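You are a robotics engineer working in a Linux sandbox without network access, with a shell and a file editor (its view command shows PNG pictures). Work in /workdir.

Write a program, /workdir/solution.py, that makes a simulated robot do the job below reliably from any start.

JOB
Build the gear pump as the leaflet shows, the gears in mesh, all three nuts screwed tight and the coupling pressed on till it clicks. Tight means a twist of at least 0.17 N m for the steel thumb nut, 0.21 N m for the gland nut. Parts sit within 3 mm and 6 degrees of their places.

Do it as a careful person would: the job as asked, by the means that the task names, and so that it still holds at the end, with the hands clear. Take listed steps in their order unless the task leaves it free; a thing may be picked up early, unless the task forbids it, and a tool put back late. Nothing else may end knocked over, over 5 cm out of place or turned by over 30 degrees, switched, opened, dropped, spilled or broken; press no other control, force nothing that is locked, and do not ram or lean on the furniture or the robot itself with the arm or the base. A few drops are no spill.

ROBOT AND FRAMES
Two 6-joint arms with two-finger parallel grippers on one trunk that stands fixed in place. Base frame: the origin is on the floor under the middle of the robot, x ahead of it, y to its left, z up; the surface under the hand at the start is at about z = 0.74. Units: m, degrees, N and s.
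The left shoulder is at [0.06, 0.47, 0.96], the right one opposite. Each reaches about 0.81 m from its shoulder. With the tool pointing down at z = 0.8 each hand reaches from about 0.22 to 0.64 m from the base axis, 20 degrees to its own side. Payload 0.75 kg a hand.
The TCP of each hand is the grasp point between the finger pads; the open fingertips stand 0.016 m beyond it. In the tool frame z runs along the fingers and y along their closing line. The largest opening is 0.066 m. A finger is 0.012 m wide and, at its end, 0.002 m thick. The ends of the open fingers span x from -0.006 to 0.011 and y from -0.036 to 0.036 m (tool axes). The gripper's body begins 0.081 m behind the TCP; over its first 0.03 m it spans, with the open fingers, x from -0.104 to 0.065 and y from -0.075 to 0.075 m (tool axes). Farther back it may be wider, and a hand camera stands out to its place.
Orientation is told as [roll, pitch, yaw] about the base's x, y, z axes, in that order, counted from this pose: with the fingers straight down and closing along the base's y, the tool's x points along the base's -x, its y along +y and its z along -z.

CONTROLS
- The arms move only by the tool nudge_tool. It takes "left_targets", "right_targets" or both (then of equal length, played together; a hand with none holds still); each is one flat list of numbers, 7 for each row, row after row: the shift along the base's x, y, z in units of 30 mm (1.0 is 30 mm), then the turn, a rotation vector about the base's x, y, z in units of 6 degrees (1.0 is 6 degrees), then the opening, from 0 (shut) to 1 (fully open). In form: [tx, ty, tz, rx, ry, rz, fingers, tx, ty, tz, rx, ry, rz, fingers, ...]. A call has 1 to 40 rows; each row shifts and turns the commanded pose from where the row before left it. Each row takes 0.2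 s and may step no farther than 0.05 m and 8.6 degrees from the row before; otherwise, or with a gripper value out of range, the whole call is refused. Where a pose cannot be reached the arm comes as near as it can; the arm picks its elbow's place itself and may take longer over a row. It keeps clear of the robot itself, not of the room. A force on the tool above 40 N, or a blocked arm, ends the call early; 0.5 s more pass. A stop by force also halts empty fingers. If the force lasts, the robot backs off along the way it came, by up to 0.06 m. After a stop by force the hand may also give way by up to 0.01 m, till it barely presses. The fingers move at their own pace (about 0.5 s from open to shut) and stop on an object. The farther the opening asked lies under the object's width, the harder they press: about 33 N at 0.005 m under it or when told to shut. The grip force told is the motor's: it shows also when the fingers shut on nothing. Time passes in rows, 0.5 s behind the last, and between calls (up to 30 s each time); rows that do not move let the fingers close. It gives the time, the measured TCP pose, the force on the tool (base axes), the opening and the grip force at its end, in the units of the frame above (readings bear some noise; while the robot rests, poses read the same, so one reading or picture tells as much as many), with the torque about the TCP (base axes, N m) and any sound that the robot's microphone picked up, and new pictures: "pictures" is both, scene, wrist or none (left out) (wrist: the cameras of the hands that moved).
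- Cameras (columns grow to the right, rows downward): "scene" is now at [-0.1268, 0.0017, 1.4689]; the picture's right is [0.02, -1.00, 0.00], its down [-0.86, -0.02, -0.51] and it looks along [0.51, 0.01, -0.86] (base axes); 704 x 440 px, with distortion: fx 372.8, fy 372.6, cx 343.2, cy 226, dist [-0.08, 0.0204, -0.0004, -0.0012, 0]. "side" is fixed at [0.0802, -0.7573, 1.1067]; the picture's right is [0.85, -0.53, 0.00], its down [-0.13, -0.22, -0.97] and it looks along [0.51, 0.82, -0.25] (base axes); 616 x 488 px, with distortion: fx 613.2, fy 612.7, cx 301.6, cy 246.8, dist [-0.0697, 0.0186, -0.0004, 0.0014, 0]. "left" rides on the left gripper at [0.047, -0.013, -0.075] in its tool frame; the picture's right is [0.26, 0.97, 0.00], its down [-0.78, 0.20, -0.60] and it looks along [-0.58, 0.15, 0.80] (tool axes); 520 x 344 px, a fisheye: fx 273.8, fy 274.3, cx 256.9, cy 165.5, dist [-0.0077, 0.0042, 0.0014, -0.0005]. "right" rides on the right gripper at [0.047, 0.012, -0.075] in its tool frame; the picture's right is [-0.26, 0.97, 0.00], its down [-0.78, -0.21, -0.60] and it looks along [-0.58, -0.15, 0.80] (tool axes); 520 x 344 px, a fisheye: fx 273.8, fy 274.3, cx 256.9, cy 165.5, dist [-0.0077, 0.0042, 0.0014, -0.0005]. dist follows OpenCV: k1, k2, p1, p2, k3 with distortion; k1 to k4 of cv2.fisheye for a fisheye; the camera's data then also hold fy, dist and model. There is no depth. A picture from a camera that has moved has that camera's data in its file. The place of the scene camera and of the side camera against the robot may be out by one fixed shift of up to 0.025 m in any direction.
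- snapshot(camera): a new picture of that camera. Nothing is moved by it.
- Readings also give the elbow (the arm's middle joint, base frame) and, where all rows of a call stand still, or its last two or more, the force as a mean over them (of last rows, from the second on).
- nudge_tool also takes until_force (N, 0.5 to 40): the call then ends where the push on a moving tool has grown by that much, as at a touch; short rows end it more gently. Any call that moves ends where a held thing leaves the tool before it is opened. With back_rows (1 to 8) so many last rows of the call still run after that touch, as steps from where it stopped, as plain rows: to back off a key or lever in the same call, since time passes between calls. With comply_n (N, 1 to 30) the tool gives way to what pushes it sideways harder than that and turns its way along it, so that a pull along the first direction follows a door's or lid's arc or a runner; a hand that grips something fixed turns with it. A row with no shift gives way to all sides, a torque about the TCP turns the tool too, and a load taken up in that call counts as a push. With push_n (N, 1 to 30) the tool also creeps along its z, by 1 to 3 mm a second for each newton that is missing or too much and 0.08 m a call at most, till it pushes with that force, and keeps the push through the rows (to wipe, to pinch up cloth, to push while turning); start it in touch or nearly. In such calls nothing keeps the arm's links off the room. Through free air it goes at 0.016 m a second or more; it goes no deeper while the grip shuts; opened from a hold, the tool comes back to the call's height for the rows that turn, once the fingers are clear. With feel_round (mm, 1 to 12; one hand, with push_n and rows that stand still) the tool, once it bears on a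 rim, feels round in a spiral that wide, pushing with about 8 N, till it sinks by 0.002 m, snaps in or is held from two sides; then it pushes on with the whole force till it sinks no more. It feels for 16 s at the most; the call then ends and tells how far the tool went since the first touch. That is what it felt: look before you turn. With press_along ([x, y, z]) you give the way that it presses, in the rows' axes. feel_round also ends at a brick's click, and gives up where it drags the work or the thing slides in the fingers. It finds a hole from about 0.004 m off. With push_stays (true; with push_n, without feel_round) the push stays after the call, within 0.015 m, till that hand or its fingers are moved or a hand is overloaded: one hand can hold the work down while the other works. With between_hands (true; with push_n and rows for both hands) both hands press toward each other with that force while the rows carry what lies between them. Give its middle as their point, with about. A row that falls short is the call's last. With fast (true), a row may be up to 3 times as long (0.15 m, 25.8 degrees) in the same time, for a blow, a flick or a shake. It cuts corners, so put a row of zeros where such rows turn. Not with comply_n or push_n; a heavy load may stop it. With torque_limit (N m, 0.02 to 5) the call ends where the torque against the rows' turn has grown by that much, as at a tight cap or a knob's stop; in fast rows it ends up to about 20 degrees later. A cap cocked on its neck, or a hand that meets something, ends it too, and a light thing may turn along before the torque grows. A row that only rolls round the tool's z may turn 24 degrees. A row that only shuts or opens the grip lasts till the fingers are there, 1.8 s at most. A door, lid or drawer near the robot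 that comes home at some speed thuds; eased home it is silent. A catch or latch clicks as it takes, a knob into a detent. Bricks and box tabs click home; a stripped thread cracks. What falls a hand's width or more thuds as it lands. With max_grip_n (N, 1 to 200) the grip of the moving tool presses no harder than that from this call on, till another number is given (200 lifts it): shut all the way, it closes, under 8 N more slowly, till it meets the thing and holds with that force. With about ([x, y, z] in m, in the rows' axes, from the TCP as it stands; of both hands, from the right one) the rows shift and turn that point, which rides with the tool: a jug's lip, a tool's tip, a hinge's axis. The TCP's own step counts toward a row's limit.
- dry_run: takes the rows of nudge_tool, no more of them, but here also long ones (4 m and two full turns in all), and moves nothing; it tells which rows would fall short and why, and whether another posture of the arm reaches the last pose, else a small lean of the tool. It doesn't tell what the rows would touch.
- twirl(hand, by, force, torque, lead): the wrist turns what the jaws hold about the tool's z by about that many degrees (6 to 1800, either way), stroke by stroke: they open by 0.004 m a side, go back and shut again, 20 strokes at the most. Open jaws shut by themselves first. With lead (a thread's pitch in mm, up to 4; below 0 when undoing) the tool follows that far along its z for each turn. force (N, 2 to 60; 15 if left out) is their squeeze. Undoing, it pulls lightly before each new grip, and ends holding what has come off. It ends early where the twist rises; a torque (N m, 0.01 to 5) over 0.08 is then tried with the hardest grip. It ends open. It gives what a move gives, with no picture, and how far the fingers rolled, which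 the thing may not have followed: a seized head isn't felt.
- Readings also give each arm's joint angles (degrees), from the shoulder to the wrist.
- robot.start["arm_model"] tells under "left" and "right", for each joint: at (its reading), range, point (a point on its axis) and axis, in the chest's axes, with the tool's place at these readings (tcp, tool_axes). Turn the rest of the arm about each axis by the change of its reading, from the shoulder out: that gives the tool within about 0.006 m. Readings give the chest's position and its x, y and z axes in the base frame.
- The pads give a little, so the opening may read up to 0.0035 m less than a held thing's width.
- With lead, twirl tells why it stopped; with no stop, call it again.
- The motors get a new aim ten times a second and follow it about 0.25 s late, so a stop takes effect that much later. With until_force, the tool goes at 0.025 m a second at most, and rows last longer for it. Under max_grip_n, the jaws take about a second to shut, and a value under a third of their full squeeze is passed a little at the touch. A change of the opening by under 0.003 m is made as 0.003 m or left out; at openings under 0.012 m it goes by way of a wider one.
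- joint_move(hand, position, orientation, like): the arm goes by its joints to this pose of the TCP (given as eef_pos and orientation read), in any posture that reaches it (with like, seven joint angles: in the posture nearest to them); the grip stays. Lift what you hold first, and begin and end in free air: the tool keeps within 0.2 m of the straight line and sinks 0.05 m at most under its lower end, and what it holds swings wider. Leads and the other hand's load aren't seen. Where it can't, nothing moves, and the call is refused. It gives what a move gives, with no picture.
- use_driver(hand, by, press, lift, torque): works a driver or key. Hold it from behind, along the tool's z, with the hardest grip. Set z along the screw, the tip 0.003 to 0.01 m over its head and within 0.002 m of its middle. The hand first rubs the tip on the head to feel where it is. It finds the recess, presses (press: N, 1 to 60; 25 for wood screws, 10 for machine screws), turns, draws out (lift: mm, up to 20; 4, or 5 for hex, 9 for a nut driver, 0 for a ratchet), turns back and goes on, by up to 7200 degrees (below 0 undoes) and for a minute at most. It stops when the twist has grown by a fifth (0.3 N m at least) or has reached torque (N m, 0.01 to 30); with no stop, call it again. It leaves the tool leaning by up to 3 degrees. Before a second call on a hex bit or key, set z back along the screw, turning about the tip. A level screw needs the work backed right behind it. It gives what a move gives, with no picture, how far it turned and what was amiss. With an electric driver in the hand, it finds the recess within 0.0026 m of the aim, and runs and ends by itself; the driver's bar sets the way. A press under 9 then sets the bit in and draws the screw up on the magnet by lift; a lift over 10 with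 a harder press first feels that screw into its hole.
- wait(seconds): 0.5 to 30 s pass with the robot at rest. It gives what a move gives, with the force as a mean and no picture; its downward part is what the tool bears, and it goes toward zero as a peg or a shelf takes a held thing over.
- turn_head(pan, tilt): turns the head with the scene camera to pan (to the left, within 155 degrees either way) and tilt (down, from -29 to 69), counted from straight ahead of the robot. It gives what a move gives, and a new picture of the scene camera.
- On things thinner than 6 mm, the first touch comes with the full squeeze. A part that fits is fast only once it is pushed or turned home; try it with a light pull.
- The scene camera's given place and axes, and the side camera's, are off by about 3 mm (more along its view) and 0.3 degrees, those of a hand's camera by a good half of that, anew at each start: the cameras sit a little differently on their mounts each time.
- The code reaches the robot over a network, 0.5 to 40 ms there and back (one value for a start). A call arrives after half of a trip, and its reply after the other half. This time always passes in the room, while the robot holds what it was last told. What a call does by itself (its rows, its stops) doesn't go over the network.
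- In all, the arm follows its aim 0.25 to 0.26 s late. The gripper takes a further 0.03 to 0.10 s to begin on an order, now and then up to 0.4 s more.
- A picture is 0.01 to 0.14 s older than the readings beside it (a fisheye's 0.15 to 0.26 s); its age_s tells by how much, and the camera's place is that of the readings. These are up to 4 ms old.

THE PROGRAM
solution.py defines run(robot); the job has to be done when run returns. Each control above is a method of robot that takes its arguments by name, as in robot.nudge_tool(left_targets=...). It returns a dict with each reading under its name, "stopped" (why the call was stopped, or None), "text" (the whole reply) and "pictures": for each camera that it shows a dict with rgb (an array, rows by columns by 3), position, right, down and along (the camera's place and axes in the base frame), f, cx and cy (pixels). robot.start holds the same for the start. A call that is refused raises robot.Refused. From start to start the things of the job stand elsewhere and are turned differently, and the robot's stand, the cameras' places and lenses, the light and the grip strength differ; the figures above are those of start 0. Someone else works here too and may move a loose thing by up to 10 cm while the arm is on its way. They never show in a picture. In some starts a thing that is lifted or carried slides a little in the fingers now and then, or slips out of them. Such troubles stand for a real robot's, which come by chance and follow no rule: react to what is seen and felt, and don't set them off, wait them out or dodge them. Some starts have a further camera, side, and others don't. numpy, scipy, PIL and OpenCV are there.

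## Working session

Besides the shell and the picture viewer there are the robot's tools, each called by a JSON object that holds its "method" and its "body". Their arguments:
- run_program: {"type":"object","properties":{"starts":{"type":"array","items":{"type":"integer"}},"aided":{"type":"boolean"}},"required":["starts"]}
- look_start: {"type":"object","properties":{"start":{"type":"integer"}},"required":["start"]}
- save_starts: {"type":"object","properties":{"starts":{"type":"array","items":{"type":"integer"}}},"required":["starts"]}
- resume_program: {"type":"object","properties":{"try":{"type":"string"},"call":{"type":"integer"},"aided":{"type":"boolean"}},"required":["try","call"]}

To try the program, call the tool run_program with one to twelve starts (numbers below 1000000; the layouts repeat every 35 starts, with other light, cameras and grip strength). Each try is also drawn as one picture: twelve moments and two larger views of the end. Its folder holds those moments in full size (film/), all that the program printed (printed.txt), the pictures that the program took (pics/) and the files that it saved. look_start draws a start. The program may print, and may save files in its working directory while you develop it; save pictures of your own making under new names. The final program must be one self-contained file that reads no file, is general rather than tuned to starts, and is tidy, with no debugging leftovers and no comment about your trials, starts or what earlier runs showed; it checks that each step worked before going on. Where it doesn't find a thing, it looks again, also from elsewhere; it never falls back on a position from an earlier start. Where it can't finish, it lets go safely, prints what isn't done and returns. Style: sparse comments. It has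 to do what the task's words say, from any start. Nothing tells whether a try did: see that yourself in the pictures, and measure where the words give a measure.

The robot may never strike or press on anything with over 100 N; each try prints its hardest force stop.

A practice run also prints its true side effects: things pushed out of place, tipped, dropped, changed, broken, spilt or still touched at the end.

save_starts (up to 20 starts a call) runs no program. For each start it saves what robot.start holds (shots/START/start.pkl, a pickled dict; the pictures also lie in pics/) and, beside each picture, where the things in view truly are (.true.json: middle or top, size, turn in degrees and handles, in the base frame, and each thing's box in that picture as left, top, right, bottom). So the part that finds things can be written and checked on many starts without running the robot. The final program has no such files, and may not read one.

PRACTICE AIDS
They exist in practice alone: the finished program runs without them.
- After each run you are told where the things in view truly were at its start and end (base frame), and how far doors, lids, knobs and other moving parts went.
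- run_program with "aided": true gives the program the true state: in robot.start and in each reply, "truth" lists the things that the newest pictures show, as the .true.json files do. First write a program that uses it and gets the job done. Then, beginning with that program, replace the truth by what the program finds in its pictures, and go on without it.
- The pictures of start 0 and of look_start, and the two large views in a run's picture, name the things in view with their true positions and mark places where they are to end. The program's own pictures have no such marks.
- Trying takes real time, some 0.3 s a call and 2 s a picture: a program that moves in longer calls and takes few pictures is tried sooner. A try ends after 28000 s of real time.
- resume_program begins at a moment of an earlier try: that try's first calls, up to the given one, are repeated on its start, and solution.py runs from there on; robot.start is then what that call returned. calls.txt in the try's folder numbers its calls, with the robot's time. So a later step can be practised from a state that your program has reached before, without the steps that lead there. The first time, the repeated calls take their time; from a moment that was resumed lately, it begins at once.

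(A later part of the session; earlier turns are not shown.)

```bash
cd /workdir && cat src/c_models.py src/c_survey.py src/g_bench.py
```

```text
# ---------------------------------------------------------------- the things, in mm

def rectangle(x0, x1, y0, y1):
    return np.array([[x0, y0], [x1, y0], [x1, y1], [x0, y1]], float)


def lozenge(extra=0.0):
    half, flat, end, radius = 28 + extra, 26.95, 54.0, 13 + extra
    d = np.array([half, flat - end])
    a = np.arctan2(d[1], d[0]) + np.arccos(radius / np.linalg.norm(d))
    t = np.linspace(a, np.pi - a, 14)
    side = np.vstack([[half, flat], np.c_[radius * np.cos(t), end + radius * np.sin(t)], [-half, flat]])
    return np.vstack([side, -side])


BORE, DOWEL, STUD = (0.0, 12.5), (14.0, 36.0), (0.0, 54.0)
BODY_TOP, STUD_TOP, CASE_TOP, COVER_TOP = 42.0, 80.0, 58.0, 68.0
HERE = np.eye(4)


def jig_shape():
    s = Shape().block(rectangle(-51.64, 51.64, -91.59, 91.59), 1.2, 10.9, top=0.6)
    s.rim(rectangle(-48.71, -37.99, 16.28, 67.36), 10.9, -1, 0.5)
    s.block(lozenge(0.14), 10.9, BODY_TOP, foot=0, side=0.3).block(rectangle(-52, 52, -8, 8), 17, 33, 0, 0, 0)
    for b in (-1, 1):
        for a in (-1, 1):
            s.rim(circle(a * 40, b * 80, 5.11), 15.3, -1, 0.5)
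        s.rim(circle(0, b * BORE[1], 7.86), BODY_TOP, 1, 1.5)
        s.rim(circle(DOWEL[0], b * DOWEL[1], 3.56), BODY_TOP, 1, 1.5)
        s.block(circle(0, b * STUD[1], 3, 24), BODY_TOP, STUD_TOP - 1.4, top=0.3, foot=0, side=0.3)
    return s


def plate_shape(height):
    s = Shape().block(lozenge(), 0, height, foot=0.5, side=0.3)
    for b in (-1, 1):
        s.rim(circle(0, b * STUD[1], 3.25), height, 1, 2).rim(circle(DOWEL[0], b * DOWEL[1], 4.0), height, 1, 2)
    return s


def case_shape():
    s, a = plate_shape(16), np.linspace(-0.45, np.pi + 0.45, 30)
    for b in (-1, 1):
        s.line(np.c_[b * 15.35 * np.cos(a), b * (BORE[1] + 15.35 * np.sin(a)), np.full(30, 16)], 0, 0.7, False)
    return s


def cover_shape():
    s = plate_shape(9.8).block(circle(0, -BORE[1], 7.5), 9.8, 18.9, foot=0.2, side=0.2)
    return s.block(circle(0, BORE[1], 11.0), 9.8, 23.2, foot=0.2, side=0.2).rim(circle(0, BORE[1], 7.85), 23.2, 1, 0.7)


def gear_shape(length):
    low, high = 12.0, 27.6
    s = Shape().block(circle(0, 0, 9.4, 10), low, high, 0, 0, 0)
    for k in range(10):
        tooth = np.array([[9.4, -1.8], [12, -1.7], [14.9, -0.3], [14.9, 0.3], [12, 1.7], [9.4, 1.8]])
        tooth = tooth @ rot(UP * k * np.pi / 5)[:2, :2].T
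        s.block(tooth, low, high, 0, 0, 0.7)
        for z in (low, high):
            s.line(np.c_[tooth, np.full(6, z)], 0, 0.7, False)
    s.block(circle(0, 0, 4, 24), 1, low, 0, 0.5, 0.5)
    return s.block(circle(0, 0, 4, 24), high, length - 1, 0, 0, 0.5).rim(circle(0, 0, 2.85), length, 0, 0.5)


JIG, CASE, COVER, DRIVE, IDLER = jig_shape(), case_shape(), cover_shape(), gear_shape(82), gear_shape(43.5)
RACK = Shape().block(rectangle(-20.2, 20.2, -105.5, 105.5), 0, 15.2, foot=0.3, side=0.3)
BUSH = Shape().block(circle(0, 0, 7.74), 1.1, 13.6).rim(circle(0, 0, 3.95), 13.5, 1, 0.3)
SEAL = Shape().block(circle(0, 0, 7.26), 0.5, 14).rim(circle(0, 0, 4.1), 14, 1, 0.7)
PIN = Shape().block(circle(0, 0, 3.9, 24), 1, 36, 0, 0.5, 1).rim(circle(0, 0, 2.6), 37, 0, 0.5)
NUT = Shape().block(circle(0, 0, 11), 10, 19.6, 0, 0.4, 0.3).block(circle(0, 0, 7.5), 0, 10, 0, 0.4, 0.3)
NUT.rim(circle(0, 0, 10.45), 20).rim(circle(0, 0, 3.1), 19.7, 1, 1.5)
GLAND = Shape().block(circle(0, 0, 14.9), 0, 19.5, top=0).rim(circle(0, 0, 14.54), 20).rim(circle(0, 0, 4.5), 19.6, 1)
COUPLING = Shape().block(circle(0, 0, 12.2), 0, 24)
COUPLING.rim(circle(0, 0, 12.2), 14.47, -1, 0.5).rim(circle(0, 0, 12.2), 12.25, 1, 0.5)

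FINGER_EDGES = [[(8.72, 2.28, 15.92), (16.08, 17.07, -20), 0.12, 0.9], [(-0.94, 0, 15.78), (8.57, 0.09, 15.83), 0.2, 0.8],
                [(-13.59, 3.4, -20), (-0.93, 0, 15.78), 0.0, 0.9]]
FINGER_HULLS = [np.array([[8.7, 0, 16], [8.7, 2.3, 16], [-0.9, 0, 16], [-0.9, 2.3, 16],
                          [22, 29, -48], [22, 5, -48], [-28, 7, -60], [-28, 30, -60]]),
                np.array([[x, y, z] for y in (5, 33)
                          for x, z in ((20, -43), (27, -45), (31, -52), (29, -60), (25, -72), (-24, -72), (-28, -55))])]


def finger_shape(width):
    s = Shape()
    for side in (-1, 1):
        for a, b, t0, t1 in FINGER_EDGES:
            ends = np.array([np.add(a, t * np.subtract(b, a)) for t in (t0, t1)])
            s.line(((ends + [0, width / MM / 2, 0]) * [1, side, 1])[::side], -1, closed=False, gap=0.5)
    return s


def finger_hulls(width):
    return [(hull * MM + [0, width / 2, 0]) * [1, side, 1] for hull in FINGER_HULLS for side in (-1, 1)]


def box(xs, ys, zs):
    return np.array([[x, y, z] for x in xs for y in ys for z in zs]) * MM


HAND_HULLS = [box((-104, 65), (-75, 75), (-81, -150)), box((35, 60), (-25, 25), (-65, -90))]
TIP = np.array([8.7, 0.0, 16.0]) * MM


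# ---------------------------------------------------------------- finding things by their colour

# Against the table: log brightness, log red over green, log blue over green; then their spreads.
TINTS = {"table": (-0.08, 0.0, 0.0, 0.25, 0.03, 0.035), "grey": (-0.2, -0.03, 0.115, 0.42, 0.04, 0.045),
         "black": (-1.55, 0.0, 0.03, 0.4, 0.13, 0.15), "green": (-0.9, -0.75, -0.3, 0.45, 0.3, 0.2),
         "orange": (-0.6, 0.7, -0.75, 0.45, 0.2, 0.3), "brass": (-0.75, 0.22, -0.62, 0.45, 0.1, 0.24),
         "blue": (-0.9, -0.55, 0.75, 0.45, 0.3, 0.3)}


class Survey:
    """A picture laid flat on the table, each place rated by its colour."""

    CELL = 1.5 * MM
    AXES = np.arange(0.18, 0.86, CELL), np.arange(-0.56, 0.6, CELL)

    def __init__(self, view):
        self.view, self.level = view, TABLE + 8 * MM
        self.grid = np.stack(np.meshgrid(*self.AXES, indexing="ij"), -1)
        local = apply(inv(view.pose), np.dstack([self.grid, np.full(self.grid.shape[:2], self.level)]))
        self.uv = np.where(local[..., 2:] > 0.01, view.project(local), -1)
        self.seen = view.is_free(self.uv)
        rgb = np.maximum(view.sample(cv2.GaussianBlur(view.rgb, (0, 0), 0.7), self.uv), 0)
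        colour = np.log(rgb + 2) @ np.array([[1 / 3, 1, 0], [1 / 3, -1, -1], [1 / 3, 0, 1]], np.float32)
        near = self.seen & (np.abs(self.grid - [0.45, 0]) < [0.2, 0.42]).all(-1)
        usual = ground = np.median(colour[near], 0) if near.any() else np.zeros(3, np.float32)
        for limit in ([0.5, 0.06, 0.06], [0.25, 0.05, 0.05], [0.15, 0.04, 0.04]):
            bare = (self.seen & (np.abs(colour - ground) < limit).all(-1)).astype(np.float32)[..., None]
            total, weight = (cv2.blur(cv2.blur(a, (31, 31)), (31, 31)) for a in (colour * bare, bare))
            ground = (total + 0.01 * usual) / (weight[..., None] + 0.01)
        odds = np.array([np.exp(-0.5 * (((colour - ground - t[:3]) / t[3:]) ** 2).sum(-1)) for t in TINTS.values()])
        self.share = dict(zip(TINTS, (odds / (odds.sum(0) + 1e-3) * self.seen).astype(np.float32)))

    def outline(self, shape, pose, corner, size, grow=0):
        """What a placed shape covers of a patch of the flat picture."""
        mask, eye = np.zeros(size, np.uint8), self.view.pose[:3, 3]
        for ring, _, z0, z1, _ in shape.blocks:
            X = apply(pose, np.vstack([np.c_[ring, np.full(len(ring), z)] for z in (z0, z1)]))
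            xy = eye[:2] + (X - eye)[:, :2] * (eye[2] - self.level) / np.maximum(eye[2] - X[:, 2:], 0.01)
            cv2.fillConvexPoly(mask, cv2.convexHull(np.int32((xy - corner)[:, ::-1] / self.CELL * 8)), 1, shift=3)
        return ndimage.binary_dilation(mask, iterations=grow) if grow else mask > 0

    def explained(self, known):
        mask = np.zeros(self.seen.shape, bool)
        for shape, pose in known:
            mask |= self.outline(shape, pose, self.grid[0, 0], mask.shape)
        return ndimage.binary_dilation(mask, iterations=2)

    def search(self, shape, tints, rests, known=(), near=None, reach=np.inf):
        """The likeliest places of a shape that lies in one of the poses rests, as (score, pose), best first."""
        taken = self.explained(known)
        like = sum(self.share[tint] for tint in tints) * ~taken
        ground = np.where(taken | ~self.seen, np.float32(1), self.share["table"])
        middle = np.array([0.45, 0.0]) if near is None else near[:2]
        half = int((np.linalg.norm(shape.cloud, axis=1).max() + 0.02) / self.CELL)
        scores = []
        for rest in rests:
            patch = shape, shifted(rest, [*middle, TABLE]), middle - half * self.CELL, (2 * half + 1,) * 2
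            inside, ring = self.outline(*patch), self.outline(*patch, 6) & ~self.outline(*patch, 3)
            filled, apart = (cv2.filter2D(a, -1, b / b.sum()) for a, b in ((like, inside), (ground, ring)))
            scores.append(filled * apart ** 3)
        best = np.max(scores, 0) * (np.linalg.norm(self.grid - middle, axis=-1) < reach)
        found = []
        for _ in range(4):
            k = np.unravel_index(best.argmax(), best.shape)
            found.append((best[k], shifted(rests[np.argmax([s[k] for s in scores])], [*self.grid[k], TABLE])))
            best *= ~self.outline(shape, found[-1][1], self.grid[0, 0], best.shape, 4)
        return found

    def board(self, known):
        """Points of the biggest thing that rises behind the work, taken as a wall that leans back a little."""
        other = self.seen & (self.share["table"] < 0.3) & (self.grid[..., 0] > 0.4) & ~self.explained(known)
        labels, n = ndimage.label(ndimage.binary_opening(ndimage.binary_closing(other, iterations=2), iterations=5))
        region = labels == 1 + np.argmax(np.bincount(labels.ravel(), minlength=2)[1:])
        foot = np.array([self.grid[column.argmax(), k] for k, column in enumerate(region.T) if k % 4 == 0 and column.any()])
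        return np.array([[x + 0.2 * z, y, TABLE + z] for x, y in foot for z in np.arange(0, 0.27, 0.01)]).reshape(-1, 3)


# ---------------------------------------------------------------- the bench

def yaws(gap):
    return [upright([0, 0, 0], a * DEG) for a in np.arange(-90, 90, gap)]


def best_fit(fits):
    return max(fits, key=lambda f: f.count * f.support)


class Thing:
    """Something on the table. Exact things serve to correct the arms; doubt is in mm."""

    tints, spin, exact, loose = (), 0.01, False, False

    def __init__(self, shape, pose=None):
        self.shape, self.pose, self.doubt = shape, pose, 6.0

    def where(self):
        return self.pose


class Bench:
    """Both arms and what is known of the things."""

    def __init__(self, robot):
        self.robot = robot
        self.left, self.right = Arm(robot, "left"), Arm(robot, "right")
        self.jig, self.rack = Thing(JIG), Thing(RACK)
        self.jig.exact = True
        self.things = [self.jig, self.rack]
        self.board, self.eye_shift = np.zeros((0, 3)), np.zeros(3)

    def other(self, arm):
        return self.left if arm is self.right else self.right

    def placed(self, *but):
        return [(t.shape, t.pose) for t in self.things if t not in but and t.pose is not None]

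    def cloud(self, *but):
        return np.vstack([self.board] + [apply(pose, shape.cloud) for shape, pose in self.placed(*but)])

    def screens(self, view, *but):
        around = [(t.shape, t.where()) for t in self.things if t not in but and t.where() is not None]
        return [(shape, pose) for shape, pose in around if np.linalg.norm(pose[:3, 3] - view.pose[:3, 3]) < 0.3]

    def travel(self, arm, goal, hang=0.0):
        """Rises, crosses over everything and comes to rest at or above goal; hang is the load's depth under the tool."""
        self.park(self.other(arm))
        top = max([apply(pose, shape.cloud)[:, 2].max() for shape, pose in self.placed()], default=0)
        self.cross(arm, goal, max(TABLE + 0.15, top + max(hang, 0.015) + 0.03))

    def park(self, arm):
        if not arm.parked:
            self.cross(arm, leaning([0.3, np.sign(arm.chain.shoulder[1]) * 0.42, 1.0], 0, 0), TABLE + 0.17)
            arm.parked = True

    def cross(self, arm, goal, level):
        def raised(pose):
            pose = shifted(pose, UP * max(0, level - pose[2, 3]))
            while arm.chain.stretch(pose) > 0.594:
                pose = shifted(pose, unit(arm.chain.shoulder - pose[:3, 3]) * [1, 1, 0] * 0.002)
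            return pose

        arm.parked = False
        if arm.pose[2, 3] < level - 0.01:
            arm.line(raised(arm.pose), 0.025)
        if arm.lost:
            arm.jump(arm.q)
        start, end = arm.q, arm.chain.posture(raised(goal))
        if end is None:
            raise Trouble(f"the {arm.side} arm can't reach a pose")
        way = [arm.chain.true(start + (end - start) * t) for t in np.linspace(0, 1, 6)]
        n = int(sum(max(np.linalg.norm(d[:3]) / 0.028, np.linalg.norm(d[3:]) / (6 * DEG))
                    for d in (unstep(inv(a) @ b) for a, b in zip(way, way[1:])))) + 2
        t = np.arange(1, n + 1) / n
        arm.follow([raised(arm.chain.true(start + (end - start) * s)) for s in (t + 3 * t ** 2 - 2 * t ** 3) / 2])
        if arm.weight < HEAVY:
            arm.jump(arm.q)

    def overlook(self, arm, point, turn=0.0, lean=15.0, distance=0.19):
        """A picture of point from above; turn and lean are in degrees."""
        heading = bearing(point - arm.chain.shoulder) + turn * DEG
        self.travel(arm, viewpoint(arm, point, heading, lean * DEG, distance))
        return arm.look()

    def scenes(self):
        """Pictures of the scene camera with the arms out of its way."""
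        self.park(self.left)
        self.park(self.right)
        for pan, tilt in ((0, 48), (15, 56), (-15, 42)):
            view = View(self.robot.turn_head(pan=pan, tilt=tilt)["pictures"]["scene"])
            view.pose = shifted(view.pose, self.eye_shift)
            yield view

    def find_fixtures(self):
        for view in self.scenes():
            guess = Survey(view).search(JIG, ["blue"], yaws(6))[0][1]
            found = best_fit(fit(view, guess @ upright([0, 0, 0], a), spread(5, 5, 15, 0.3, 0.3, 4), [(JIG, HERE)],
                                 search=4, reach=3) for a in (0, np.pi))
            if found.support < 0.5:
                continue
            sunk = UP * (TABLE - found.pose[2, 3])
            self.eye_shift, view.pose = self.eye_shift + sunk, shifted(view.pose, sunk)
            self.jig.pose = upright(found.pose[:3, 3] + sunk, yaw_of(found.pose))
            sight = Survey(view)
            score, guess = sight.search(RACK, ["grey", "brass"], yaws(4), self.placed())[0]
            if score > 0.2:
                pose = fit(view, guess, spread(4, 4, 0.5, 0.2, 0.2, 3), [(RACK, HERE)], search=3, reach=2).pose
                gears = sight.grid[sight.outline(RACK, pose, sight.grid[0, 0], sight.seen.shape, 8) & (sight.share["brass"] > 0.5)]
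                flipped = ((gears - pose[:2, 3]) @ pose[:2, 1]).sum() < 0
                self.rack.pose = upright([*pose[:2, 3], TABLE], yaw_of(pose) + np.pi * flipped)
                return sight
        raise Trouble("the jig and the rack aren't seen")

    def see_jig(self, arm, view):
        """Corrects the arm's errors by a picture of the jig and of what sits on it."""
        place, exact = self.jig.pose, [t for t in self.things if t.exact]
        things, screens = [(t.shape, inv(place) @ t.pose) for t in exact], self.screens(view, *exact)
        doubt = arm.chain.doubt(arm.q, place)[1]
        cov = 4 * doubt + spread(0.5, 0.5, 0.5, 0.2, 0.2, 0.2)
        if np.trace(doubt[:3, :3]) > (4 * MM) ** 2:
            blue = Survey(view).search(JIG, ["blue"], [upright([0, 0, 0], yaw_of(place))], near=place[:3, 3], reach=0.09)
            found = best_fit(fit(view, guess, cov, things, screens, 55, 8, 6) for guess in (place, blue[0][1]))
        else:
            found = fit(view, place, cov, things, screens, 8, 2)
        found = fit(view, found.pose, spread(5, 5, 5, 2, 2, 2), things, screens, reach=3)
        if found.support < 0.55 or found.count < 20:
            return False
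        arm.chain.learn(arm.q, place, found)
        arm.pose = arm.chain.true(arm.q)
        view.pose = arm.pose @ arm.lens
        return True

    def calibrate(self, arm):
        side, seen = np.sign(arm.chain.shoulder[1]), 0
        for turn, lean, distance in ((0, 8, 0.22), (30, 14, 0.2), (-32, 20, 0.19), (0, -8, 0.2), (0, 30, 0.17)) * 2:
            seen += self.see_jig(arm, self.overlook(arm, apply(self.jig.pose, UP * 0.03), side * turn, lean, distance))
            if seen == 5:
                return
        raise Trouble(f"the {arm.side} hand's camera doesn't see the jig")

    def spot(self, view, thing, guesses=None, least=0.45):
        """Finds a standing thing anew in a hand's picture."""
        search = int(min(2.5 * thing.doubt * MM * view.focal[0] / np.linalg.norm(thing.pose[:3, 3] - view.pose[:3, 3]), 36))
        cov = spread(thing.doubt, thing.doubt, 0.7, 0.2, 0.2, thing.spin * min(thing.doubt, 3))
        found = best_fit(fit(view, guess, cov, [(thing.shape, HERE)], self.screens(view, thing), search, 4)
                         for guess in guesses or [thing.pose])
        if found.support < least or found.count < 12:
            return False
        thing.pose, thing.doubt = found.pose, 1.0
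        return True

    def spot_near(self, view, part, radius):
        for thing in self.things:
            if thing.loose and thing.pose is not None and 0 < np.linalg.norm(thing.pose[:3, 3] - part.pose[:3, 3]) < radius:
                self.spot(view, thing)

    def survey(self, sight, parts):
        """Finds loose parts by their colour and outline."""
        known = self.placed(*parts)
        for part in sorted(parts, key=lambda p: -len(p.shape.cloud)):
            pose = part.pick_out(sight, known)
            if pose is None or part.pose is None or np.linalg.norm(pose[:3, 3] - part.pose[:3, 3]) > 0.012:
                part.pose, part.doubt = pose, 6.0
            if pose is not None:
                known.append((part.shape, pose))

    def refresh(self):
        self.survey(Survey(next(self.scenes())), [t for t in self.things if t.loose])

    def seek(self, part):
        """Looks for a part with the scene camera, then with each hand from above."""
        for view in self.scenes():
            self.survey(Survey(view), [t for t in self.things if t.loose])
            if part.pose is not None:
                return
        for arm, x, y in ((self.left, 0.6, 0.15), (self.left, 0.6, 0.36), (self.left, 0.4, 0.15),
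                          (self.right, 0.6, -0.1), (self.right, 0.4, -0.15)):
            self.survey(Survey(self.overlook(arm, np.array([x, y, TABLE]), 0, 5, 0.3)), [part])
            if part.pose is not None:
                return
        raise Trouble(f"the {part.name} isn't seen")

    def free_spots(self, part, gap):
        """Places on the table's bare middle that lie at least gap from everything else."""
        grid = np.mgrid[0.3:0.6:0.015, -0.36:0.36:0.015].reshape(2, -1).T
        return grid[cKDTree(self.cloud(part)[:, :2]).query(grid)[0] > gap]
```

```bash
cd /workdir && cat src/h_handling.py
```

```text
# ---------------------------------------------------------------- handling a part

class Mouth:
    """Where a point of a held part is to go in; offsets in mm are along the way in, across it and up."""

    JIGGLES = [(0, 0, 0), (-1.5, 0, 0), (0, 1.5, 1), (0, -1.5, -1), (2, 0, 0), (-2, 3, -1.5), (-2, -3, 1.5), (-4, 0, 0)]

    def __init__(self, part, place, way=None):
        self.part, self.arm, self.place = part, part.arm, place
        self.target = apply(place, np.multiply(part.lead, MM))
        out = rot(UP * (bearing(self.target - self.arm.chain.shoulder) if way is None else way))[:, 0]
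        self.axes = np.array([out, np.cross(UP, out), UP])
        self.tilt = self.axes[1] * part.tilt * DEG

    def at(self, *offset, tilt=1.0, yaw=0.0):
        pose = turned(turned(self.place, self.target, UP * yaw), self.target, self.tilt * tilt)
        return shifted(pose, np.array(offset) @ self.axes * MM) @ inv(self.part.held)

    def miss(self):
        return self.axes @ (apply(self.part.where(), np.multiply(self.part.lead, MM)) - self.target) / MM

    def press(self, poses):
        """A move in touch; where it is stopped, the readings tell how far it got."""
        with contextlib.suppress(Blocked):
            self.arm.follow(poses, free=False)

    def rake(self, side):
        """Lands short of the mouth and draws the part over it till it drops in."""
        arm, short, dip = self.arm, self.part.short, self.part.dip
        arm.line(self.at(-short - 0.7, side, 4), 0.003)
        aside = side - 0.5 * (self.miss()[1] - side)
        self.press([self.at(-short + 0.1 * k, aside, 4 - 1.75 * k) for k in range(1, 5)])
        for _ in range(int((short + 6) / 1.5)):
            x, y, z = self.miss()
            if z < -dip or x > 2.5:
                break
            arm.slide(np.array([1.5, 0.5 * (side - y), -0.4]) @ self.axes * MM, 0.0004)
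        return self.miss()[2] < -0.8

    def hanging(self, offset, shoulder):
        """The pose at offset, pitched so that the shoulder, which can't lift a heavy part out here, stays put."""
        chain, pose, point = self.arm.chain, self.at(*offset), self.target + np.array(offset) @ self.axes * MM
        angles = [chain.solve(turned(pose, point, self.axes[1] * t * DEG), self.arm.q, chain.true) for t in (0, 1)]
        if angles[0] is None or angles[1] is None:
            return pose
        pitch = np.clip((shoulder - angles[0][1]) / (angles[1][1] - angles[0][1]), -3, 3)
        return turned(pose, point, self.axes[1] * pitch * DEG)

    def peck(self, tries=16):
        """Sets the part down again and again, each time where the mouth is likeliest to be."""
        arm, grid, bias = self.arm, np.mgrid[-4:4.1:0.2, -4:4.1:0.2], np.zeros(2)
        odds = sum(share * np.exp(-(grid ** 2).sum(0) / 2 / s ** 2) / s ** 2 for share, s in ((0.8, 0.7), (0.2, 1.8)))
        rest = arm.chain.solve(self.at(-0.5, 0, 1), arm.q, arm.chain.true)[1]
        for _ in range(tries):
            aim = grid.reshape(2, -1)[:, ndimage.gaussian_filter(odds, 4, mode="constant").argmax()] + bias
            shoulder = max(arm.q[1], rest)
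            for up in (4, 7, 10):
                miss = self.miss()
                way = [*miss[:2], max(miss[2], 2)], [*(miss[:2] + aim) / 2, up], [*aim, up]
                self.press([self.hanging(offset, shoulder) for offset in way])
                if self.miss()[2] > 1.5:
                    break
            shoulder = max(arm.q[1], rest)
            self.press([self.hanging([*aim, z], shoulder) for z in np.linspace(self.miss()[2], -6, 6)[1:]])
            miss = self.miss()
            if -2.5 < miss[2] < -1 or miss[2] > 1.2:
                self.press([self.hanging([*miss[:2], z], shoulder) for z in (-7, -9)])
                miss = self.miss()
            if miss[2] < -2.5 and self.depth() > 2.5:
                return True
            odds *= 1 - 0.85 / (1 + np.exp((np.hypot(grid[0] - miss[0], grid[1] - miss[1]) - 1.2) / 0.15))
            bias += 0.4 * (aim - bias - miss[:2])
        return False

    def level(self):
        """Sets a tilted part upright in the mouth."""
        x, y, z = self.miss()
        self.press([self.at(x * t, y * t, max(z - 4 + 3 * t, -self.part.depth - 1), tilt=t) for t in np.linspace(1, 0, 6)[1:]])

    def settle(self, patience):
        """Lowers the part stride by stride, and jiggles it where it sticks."""
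        depth, deepest, stuck = self.part.depth, self.miss()[2], 0
        while deepest > 1 - depth and stuck < patience:
            (x, y, z), (dx, dy, yaw) = self.miss(), self.JIGGLES[stuck]
            goal = np.array([0.4 * x - 0.8 + dx, 0.4 * y + dy, max(z - 5, -depth - 2)])
            self.press([self.at(*goal * t + np.array([x, y, z]) * (1 - t), tilt=0, yaw=yaw * DEG) for t in (0.35, 0.7, 1)])
            z = self.miss()[2]
            deepest, stuck = min(deepest, z), 0 if z < deepest - 1.2 else stuck + 1

    def depth(self):
        """How deep the part is in, after a look at whether it has given way in the fingers."""
        self.part.review(self.arm.look())
        return -self.miss()[2]


class Part(Thing):
    """A round part. In mm: the jaws span width, their tips stand grip over its foot, and it is led in by its point
    lead, which lands short of the mouth; drop is from there to its seat, of which it is lowered by depth."""

    lead, tilt, short, dip = (0, 0, 0), 0.0, 2.5, 1.0
    handle, period, gap, play, loose = (0, 0), None, 7.0, 2.5, True
    creep, swing = 3.0, 8.0

    def __init__(self, bench, arm, seat):
        super().__init__(self.shape)
        self.bench, self.arm, self.seat = bench, arm, bench.jig.pose @ frame(np.multiply(seat, MM))
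        self.held = self.carrier = self.heading = self.lean = None
        bench.things.append(self)

    def where(self):
        return self.pose if self.held is None else self.carrier.pose @ self.held

    def grasp(self, pose, heading, lean):
        return pinch(apply(pose, np.array([*self.handle, self.grip]) * MM), heading, lean)

    def pick_out(self, sight, known):
        found = sight.search(self.shape, self.tints, [HERE], known)
        if self.pose is not None:
            found.sort(key=lambda f: -f[0] * (1 + (np.linalg.norm(f[1][:3, 3] - self.pose[:3, 3]) < 0.012)))
        return found[0][1] if found[0][0] > 0.15 else None

    def takes(self, arm, pose, lean, cloud, headings=None):
        return best_heading(arm, lambda h, a: self.grasp(pose, h, a), lean, hand((self.width + 12) * MM), cloud, headings)

    def puts(self, lean, cloud):
        """Costs and headings for the hand at the seat, cheapest first."""
        low, found = shifted(self.seat, UP * max(0, self.drop - self.depth) * MM), []
        for heading in bearing(low[:3, 3] - self.arm.chain.shoulder) + np.arange(-56, 57, 4) * DEG:
            cost = best_heading(self.arm, lambda h, a: self.grasp(low, h, a), lean,
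                                hand((self.width + self.gap) * MM), cloud, [heading])[0]
            if cost < np.inf:
                over = self.grasp(shifted(self.seat, UP * self.drop * MM), heading, lean - self.tilt * DEG)
                found.append((cost + strain(self.arm, over), heading))
        return sorted(f for f in found if f[0] < np.inf)

    def plan(self, pose):
        """The cost, the lean and the two headings for taking the part from pose to its seat."""
        cloud, best = self.bench.cloud(self), (np.inf, None, None, None)
        for lean in np.multiply(self.leans, DEG):
            for put, heading in self.puts(lean, cloud)[:8 if self.period else 1]:
                headings = None
                if self.period:
                    headings = heading + wrap(yaw_of(pose) - yaw_of(self.seat), self.period) + np.arange(-3, 5) * self.period
                cost, take = self.takes(self.arm, pose, lean, cloud, headings) if put < best[0] else (np.inf, None)
                best = min(best, (put + 0.5 * cost, lean, take, heading), key=price)
        return best

    def fetch(self):
        if self.pose is None:
            self.bench.seek(self)
        if self.loose and self.plan(self.pose)[0] == np.inf:
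            self.relay()
        cost, self.lean, take, self.heading = self.plan(self.pose)
        if cost == np.inf:
            raise Trouble(f"the {self.name} can't be reached")
        self.take(self.arm, take, self.lean)
        self.lift()

    def relay(self):
        """Stands the part where its own arm can take it."""
        bench = self.bench
        bench.refresh()
        if self.pose is None:
            raise Trouble(f"the {self.name} isn't seen")
        cloud, spots = bench.cloud(self), bench.free_spots(self, 0.045)
        for arm in (bench.other(self.arm), self.arm):
            far = np.max([np.linalg.norm(spots - a.chain.shoulder[:2], axis=1) for a in (arm, self.arm)], 0)
            for lean in np.array([35, 40, 25, 45]) * DEG:
                cost, take = self.takes(arm, self.pose, lean, cloud)
                for spot in spots[np.argsort(np.abs(far - 0.55))[:12]] if cost < np.inf else ():
                    place = upright([*spot, TABLE])
                    cost, put = self.takes(arm, place, lean, cloud)
                    if cost < np.inf and self.plan(place)[0] < np.inf:
                        self.take(arm, take, lean)
                        self.lift()
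                        return self.put_down(self.facing([*spot, TABLE], put, lean))
        raise Trouble(f"the {self.name} can't be reached")

    def sight(self, view):
        if not self.bench.spot(view, self):
            self.pose = None
            raise Trouble(f"the {self.name} isn't where it was")

    def take(self, arm, heading, lean):
        bench, turn = self.bench, heading - yaw_of(self.pose)

        def over(height, back=0.0):
            pose = self.grasp(self.pose, yaw_of(self.pose) + turn, lean)
            return shifted(pose, UP * height - pose[:3, 2] * back)

        self.carrier, arm.opening = arm, min((self.width + 16) * MM, arm.OPEN)
        bench.travel(arm, over(0, 0.03))
        arm.line(over(0.028, 0.035), 0.02)
        view = arm.look()
        self.sight(view)
        bench.spot_near(view, self, 0.07)
        if hand((self.width + 10) * MM).clearance(over(0), bench.cloud(self)) < 0:
            raise Trouble(f"something stands too near the {self.name}")
        arm.line(over(0.03))
        arm.line(over(0.016), 0.005)
        self.sight(arm.look())
        arm.descend(over(0))
        bench.spot(arm.look(), self)
        if np.linalg.norm((arm.pose - over(0))[:2, 3]) > 2 * MM:
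            arm.line(over(0), 0.002)
        if arm.pose[2, 3] > over(1.5 * MM)[2, 3]:
            arm.descend(over(0), pace=0.002)
        arm.shut(self.width * MM)
        self.note_grip()
        self.pose = None

    def note_grip(self):
        self.held = self.centred(inv(self.carrier.pose) @ self.pose)

    def centred(self, held):
        """The jaws centre a round part and set it parallel to themselves."""
        pivot = frame(UP * (self.grip + 4) * MM)
        T = held @ pivot
        return frame(T[:3, 3] * [1, 0, 1], rot(np.cross(T[:3, 2], unit(T[:3, 2] * [1, 0, 1]))) @ T[:3, :3]) @ inv(pivot)

    def lift(self):
        self.carrier.carry(self.weight, apply(self.held, UP * 0.008))
        self.carrier.rise(0.02)
        self.carrier.rise(0.03, 0.015)
        return self.review(self.carrier.look())

    def review(self, view):
        """Measures how the part sits in the fingers, in which it may have slid or swung."""
        arm, pivot = self.carrier, frame(np.array([*self.handle, self.grip + 4]) * MM)
        guess, things, screens = self.where() @ pivot, [(self.shape, inv(pivot))], self.bench.screens(view, self)
        axes = np.kron(np.eye(2), guess[:3, :3].T @ rot(UP * heading_of(arm.pose)))

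        def attempt(pitch, forward, up, swing, *search):
            cov = axes @ spread(forward, 0.3, up, 1, swing, self.spin) @ axes.T
            return fit(view, guess @ step(axes[:, 4] * pitch * DEG), cov, things, screens, *search)

        near = attempt(0, 0.5, 0.5, min(5, self.swing), 4, 3)
        far = best_fit(attempt(k * self.swing, self.creep, 4, self.swing, 22, 5) for k in (0, -1, 1)[:1 + 2 * (near.support < 0.6)])
        found = far if far.support > near.support + 0.1 else near
        if found.support > 0.35:
            self.held = self.centred(inv(arm.pose) @ found.pose @ inv(pivot))
        return found.support > 0.35

    def travel(self, goal):
        self.bench.travel(self.carrier, goal, self.carrier.pose[2, 3] - self.where()[2, 3])

    def facing(self, point, heading, lean):
        """The held part's pose at point when the hand has that heading."""
        return upright(point, yaw_of(leaning([0, 0, 0], heading, lean) @ self.held))

    def put_down(self, place):
        arm = self.carrier
        self.travel(place @ inv(self.held))
        arm.line(shifted(place, UP * 0.025) @ inv(self.held))
        self.review(arm.look())
        arm.line(shifted(place, UP * 0.01) @ inv(self.held), 0.005)
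        arm.descend(shifted(place, UP * -1.5 * MM) @ inv(self.held), pace=0.003)
        if self.where()[2, 3] > TABLE + 1.5 * MM:
            arm.descend(shifted(place, UP * -1.5 * MM) @ inv(self.held), pace=0.002)
        self.leave()

    def leave(self):
        self.release(upright([*self.where()[:2, 3], TABLE], yaw_of(self.where())), 12.0)
        self.doubt = 3.0

    def release(self, pose, gap):
        arm, self.held, self.pose = self.carrier, None, pose
        arm.open((self.width + gap) * MM)
        arm.carry(0)
        arm.rise(0.016, 0.004)
        arm.rise(0.012, 0.012, 0.025)

    def mouth(self, attempt=0):
        place = self.facing(self.seat[:3, 3] + UP * self.drop * MM, self.heading, self.lean)
        return Mouth(self, place, self.heading if self.tilt else None)

    def hover(self, mouth, *offset, pace=0.004):
        self.arm.line(mouth.at(*offset), pace)
        view = self.arm.look()
        self.bench.see_jig(self.arm, view)
        self.review(view)

    def insert(self):
        """Brings the held part into its mouth."""
        self.travel(self.mouth().at(-3, 0, 45))
        self.hover(self.mouth(), -3, 0, 28, pace=0.012)
        for attempt, side in enumerate((0, 0, 0.9, -0.9, 1.8, -1.8)):
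            mouth = self.mouth(attempt)
            self.arm.line(mouth.at(-self.short - 1, side, 18), 0.005)
            self.hover(mouth, -self.short - 1, side, 10)
            if mouth.rake(side):
                if self.tilt:
                    mouth.level()
                mouth.settle(4)
                if mouth.depth() > self.enough:
                    return mouth
            self.arm.rise(max(0, 8 - mouth.miss()[2]) * MM, 0.003)
        raise Trouble(f"the {self.name} doesn't go on")

    def put_on(self):
        self.insert()
        self.release(upright(self.seat[:3, 3], yaw_of(self.where())), self.gap)

    def height(self, view, most=16.0):
        """How far the part stands over its seat, in mm, or None where it isn't seen there."""
        screens, yaw = self.bench.screens(view, self), yaw_of(self.seat if self.pose is None else self.pose)
        found = max((fit(view, upright(self.seat[:3, 3] + UP * z * MM, yaw), spread(0.6, 0.6, 1, 0.6, 0.6, 2 * self.spin),
                         [(self.shape, HERE)], screens, reach=2.5) for z in np.arange(0, most, 1.5)),
                    key=lambda f: f.support * f.count / (f.count + 10))
        if found.support < 0.4 or found.count < 8:
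            return None
        self.pose = found.pose
        return (found.pose[2, 3] - self.seat[2, 3]) / MM

    def seated(self):
        """Whether the camera shows the part in its seat. If it isn't seen there at all, its place is unknown."""
        seen = False
        for turn in (None, 15, -20):
            view = self.arm.look() if turn is None else self.bench.overlook(self.arm, self.seat[:3, 3], turn, 28, 0.17)
            self.bench.see_jig(self.arm, view)
            height = self.height(view)
            if height is not None and height < self.play:
                return True
            seen |= height is not None
        self.pose = self.pose if seen else None
        print(f"{self.name}: it isn't in its seat")
        return False

    def finish(self):
        self.pose, self.loose = upright(self.seat[:3, 3], yaw_of(self.pose)), False

    def mount(self):
        """Fetches the part and puts it on, till it is found in its seat."""
        for _ in range(7):
            try:
                if self.held is None:
                    self.fetch()
                elif self.carrier is not self.arm:
                    self.set_aside()
                    continue
                self.put_on()
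                if self.seated():
                    return self.finish()
            except Slipped as trouble:
                print(f"{self.name}: {trouble}")
                at_seat = self.held is not None and np.linalg.norm((self.where() - self.seat)[:2, 3]) < 0.02
                self.release(None if self.held is not None else self.pose, 14.0)
                if at_seat and self.seated():
                    return self.finish()
            except Trouble as trouble:
                print(f"{self.name}: {trouble}")
        raise Trouble(f"the {self.name} couldn't be put on")

    def set_aside(self):
        arm, cloud, spots = self.carrier, self.bench.cloud(self), self.bench.free_spots(self, 0.045)
        lean = np.arccos(-(inv(self.held))[2, 2])
        for spot in spots[np.argsort(np.linalg.norm(spots - self.where()[:2, 3], axis=1))[::5]]:
            cost, heading = self.takes(arm, upright([*spot, TABLE]), lean, cloud)
            if cost < np.inf:
                return self.put_down(self.facing([*spot, TABLE], heading, lean))
        raise Trouble(f"there's no room for the {self.name}")
```

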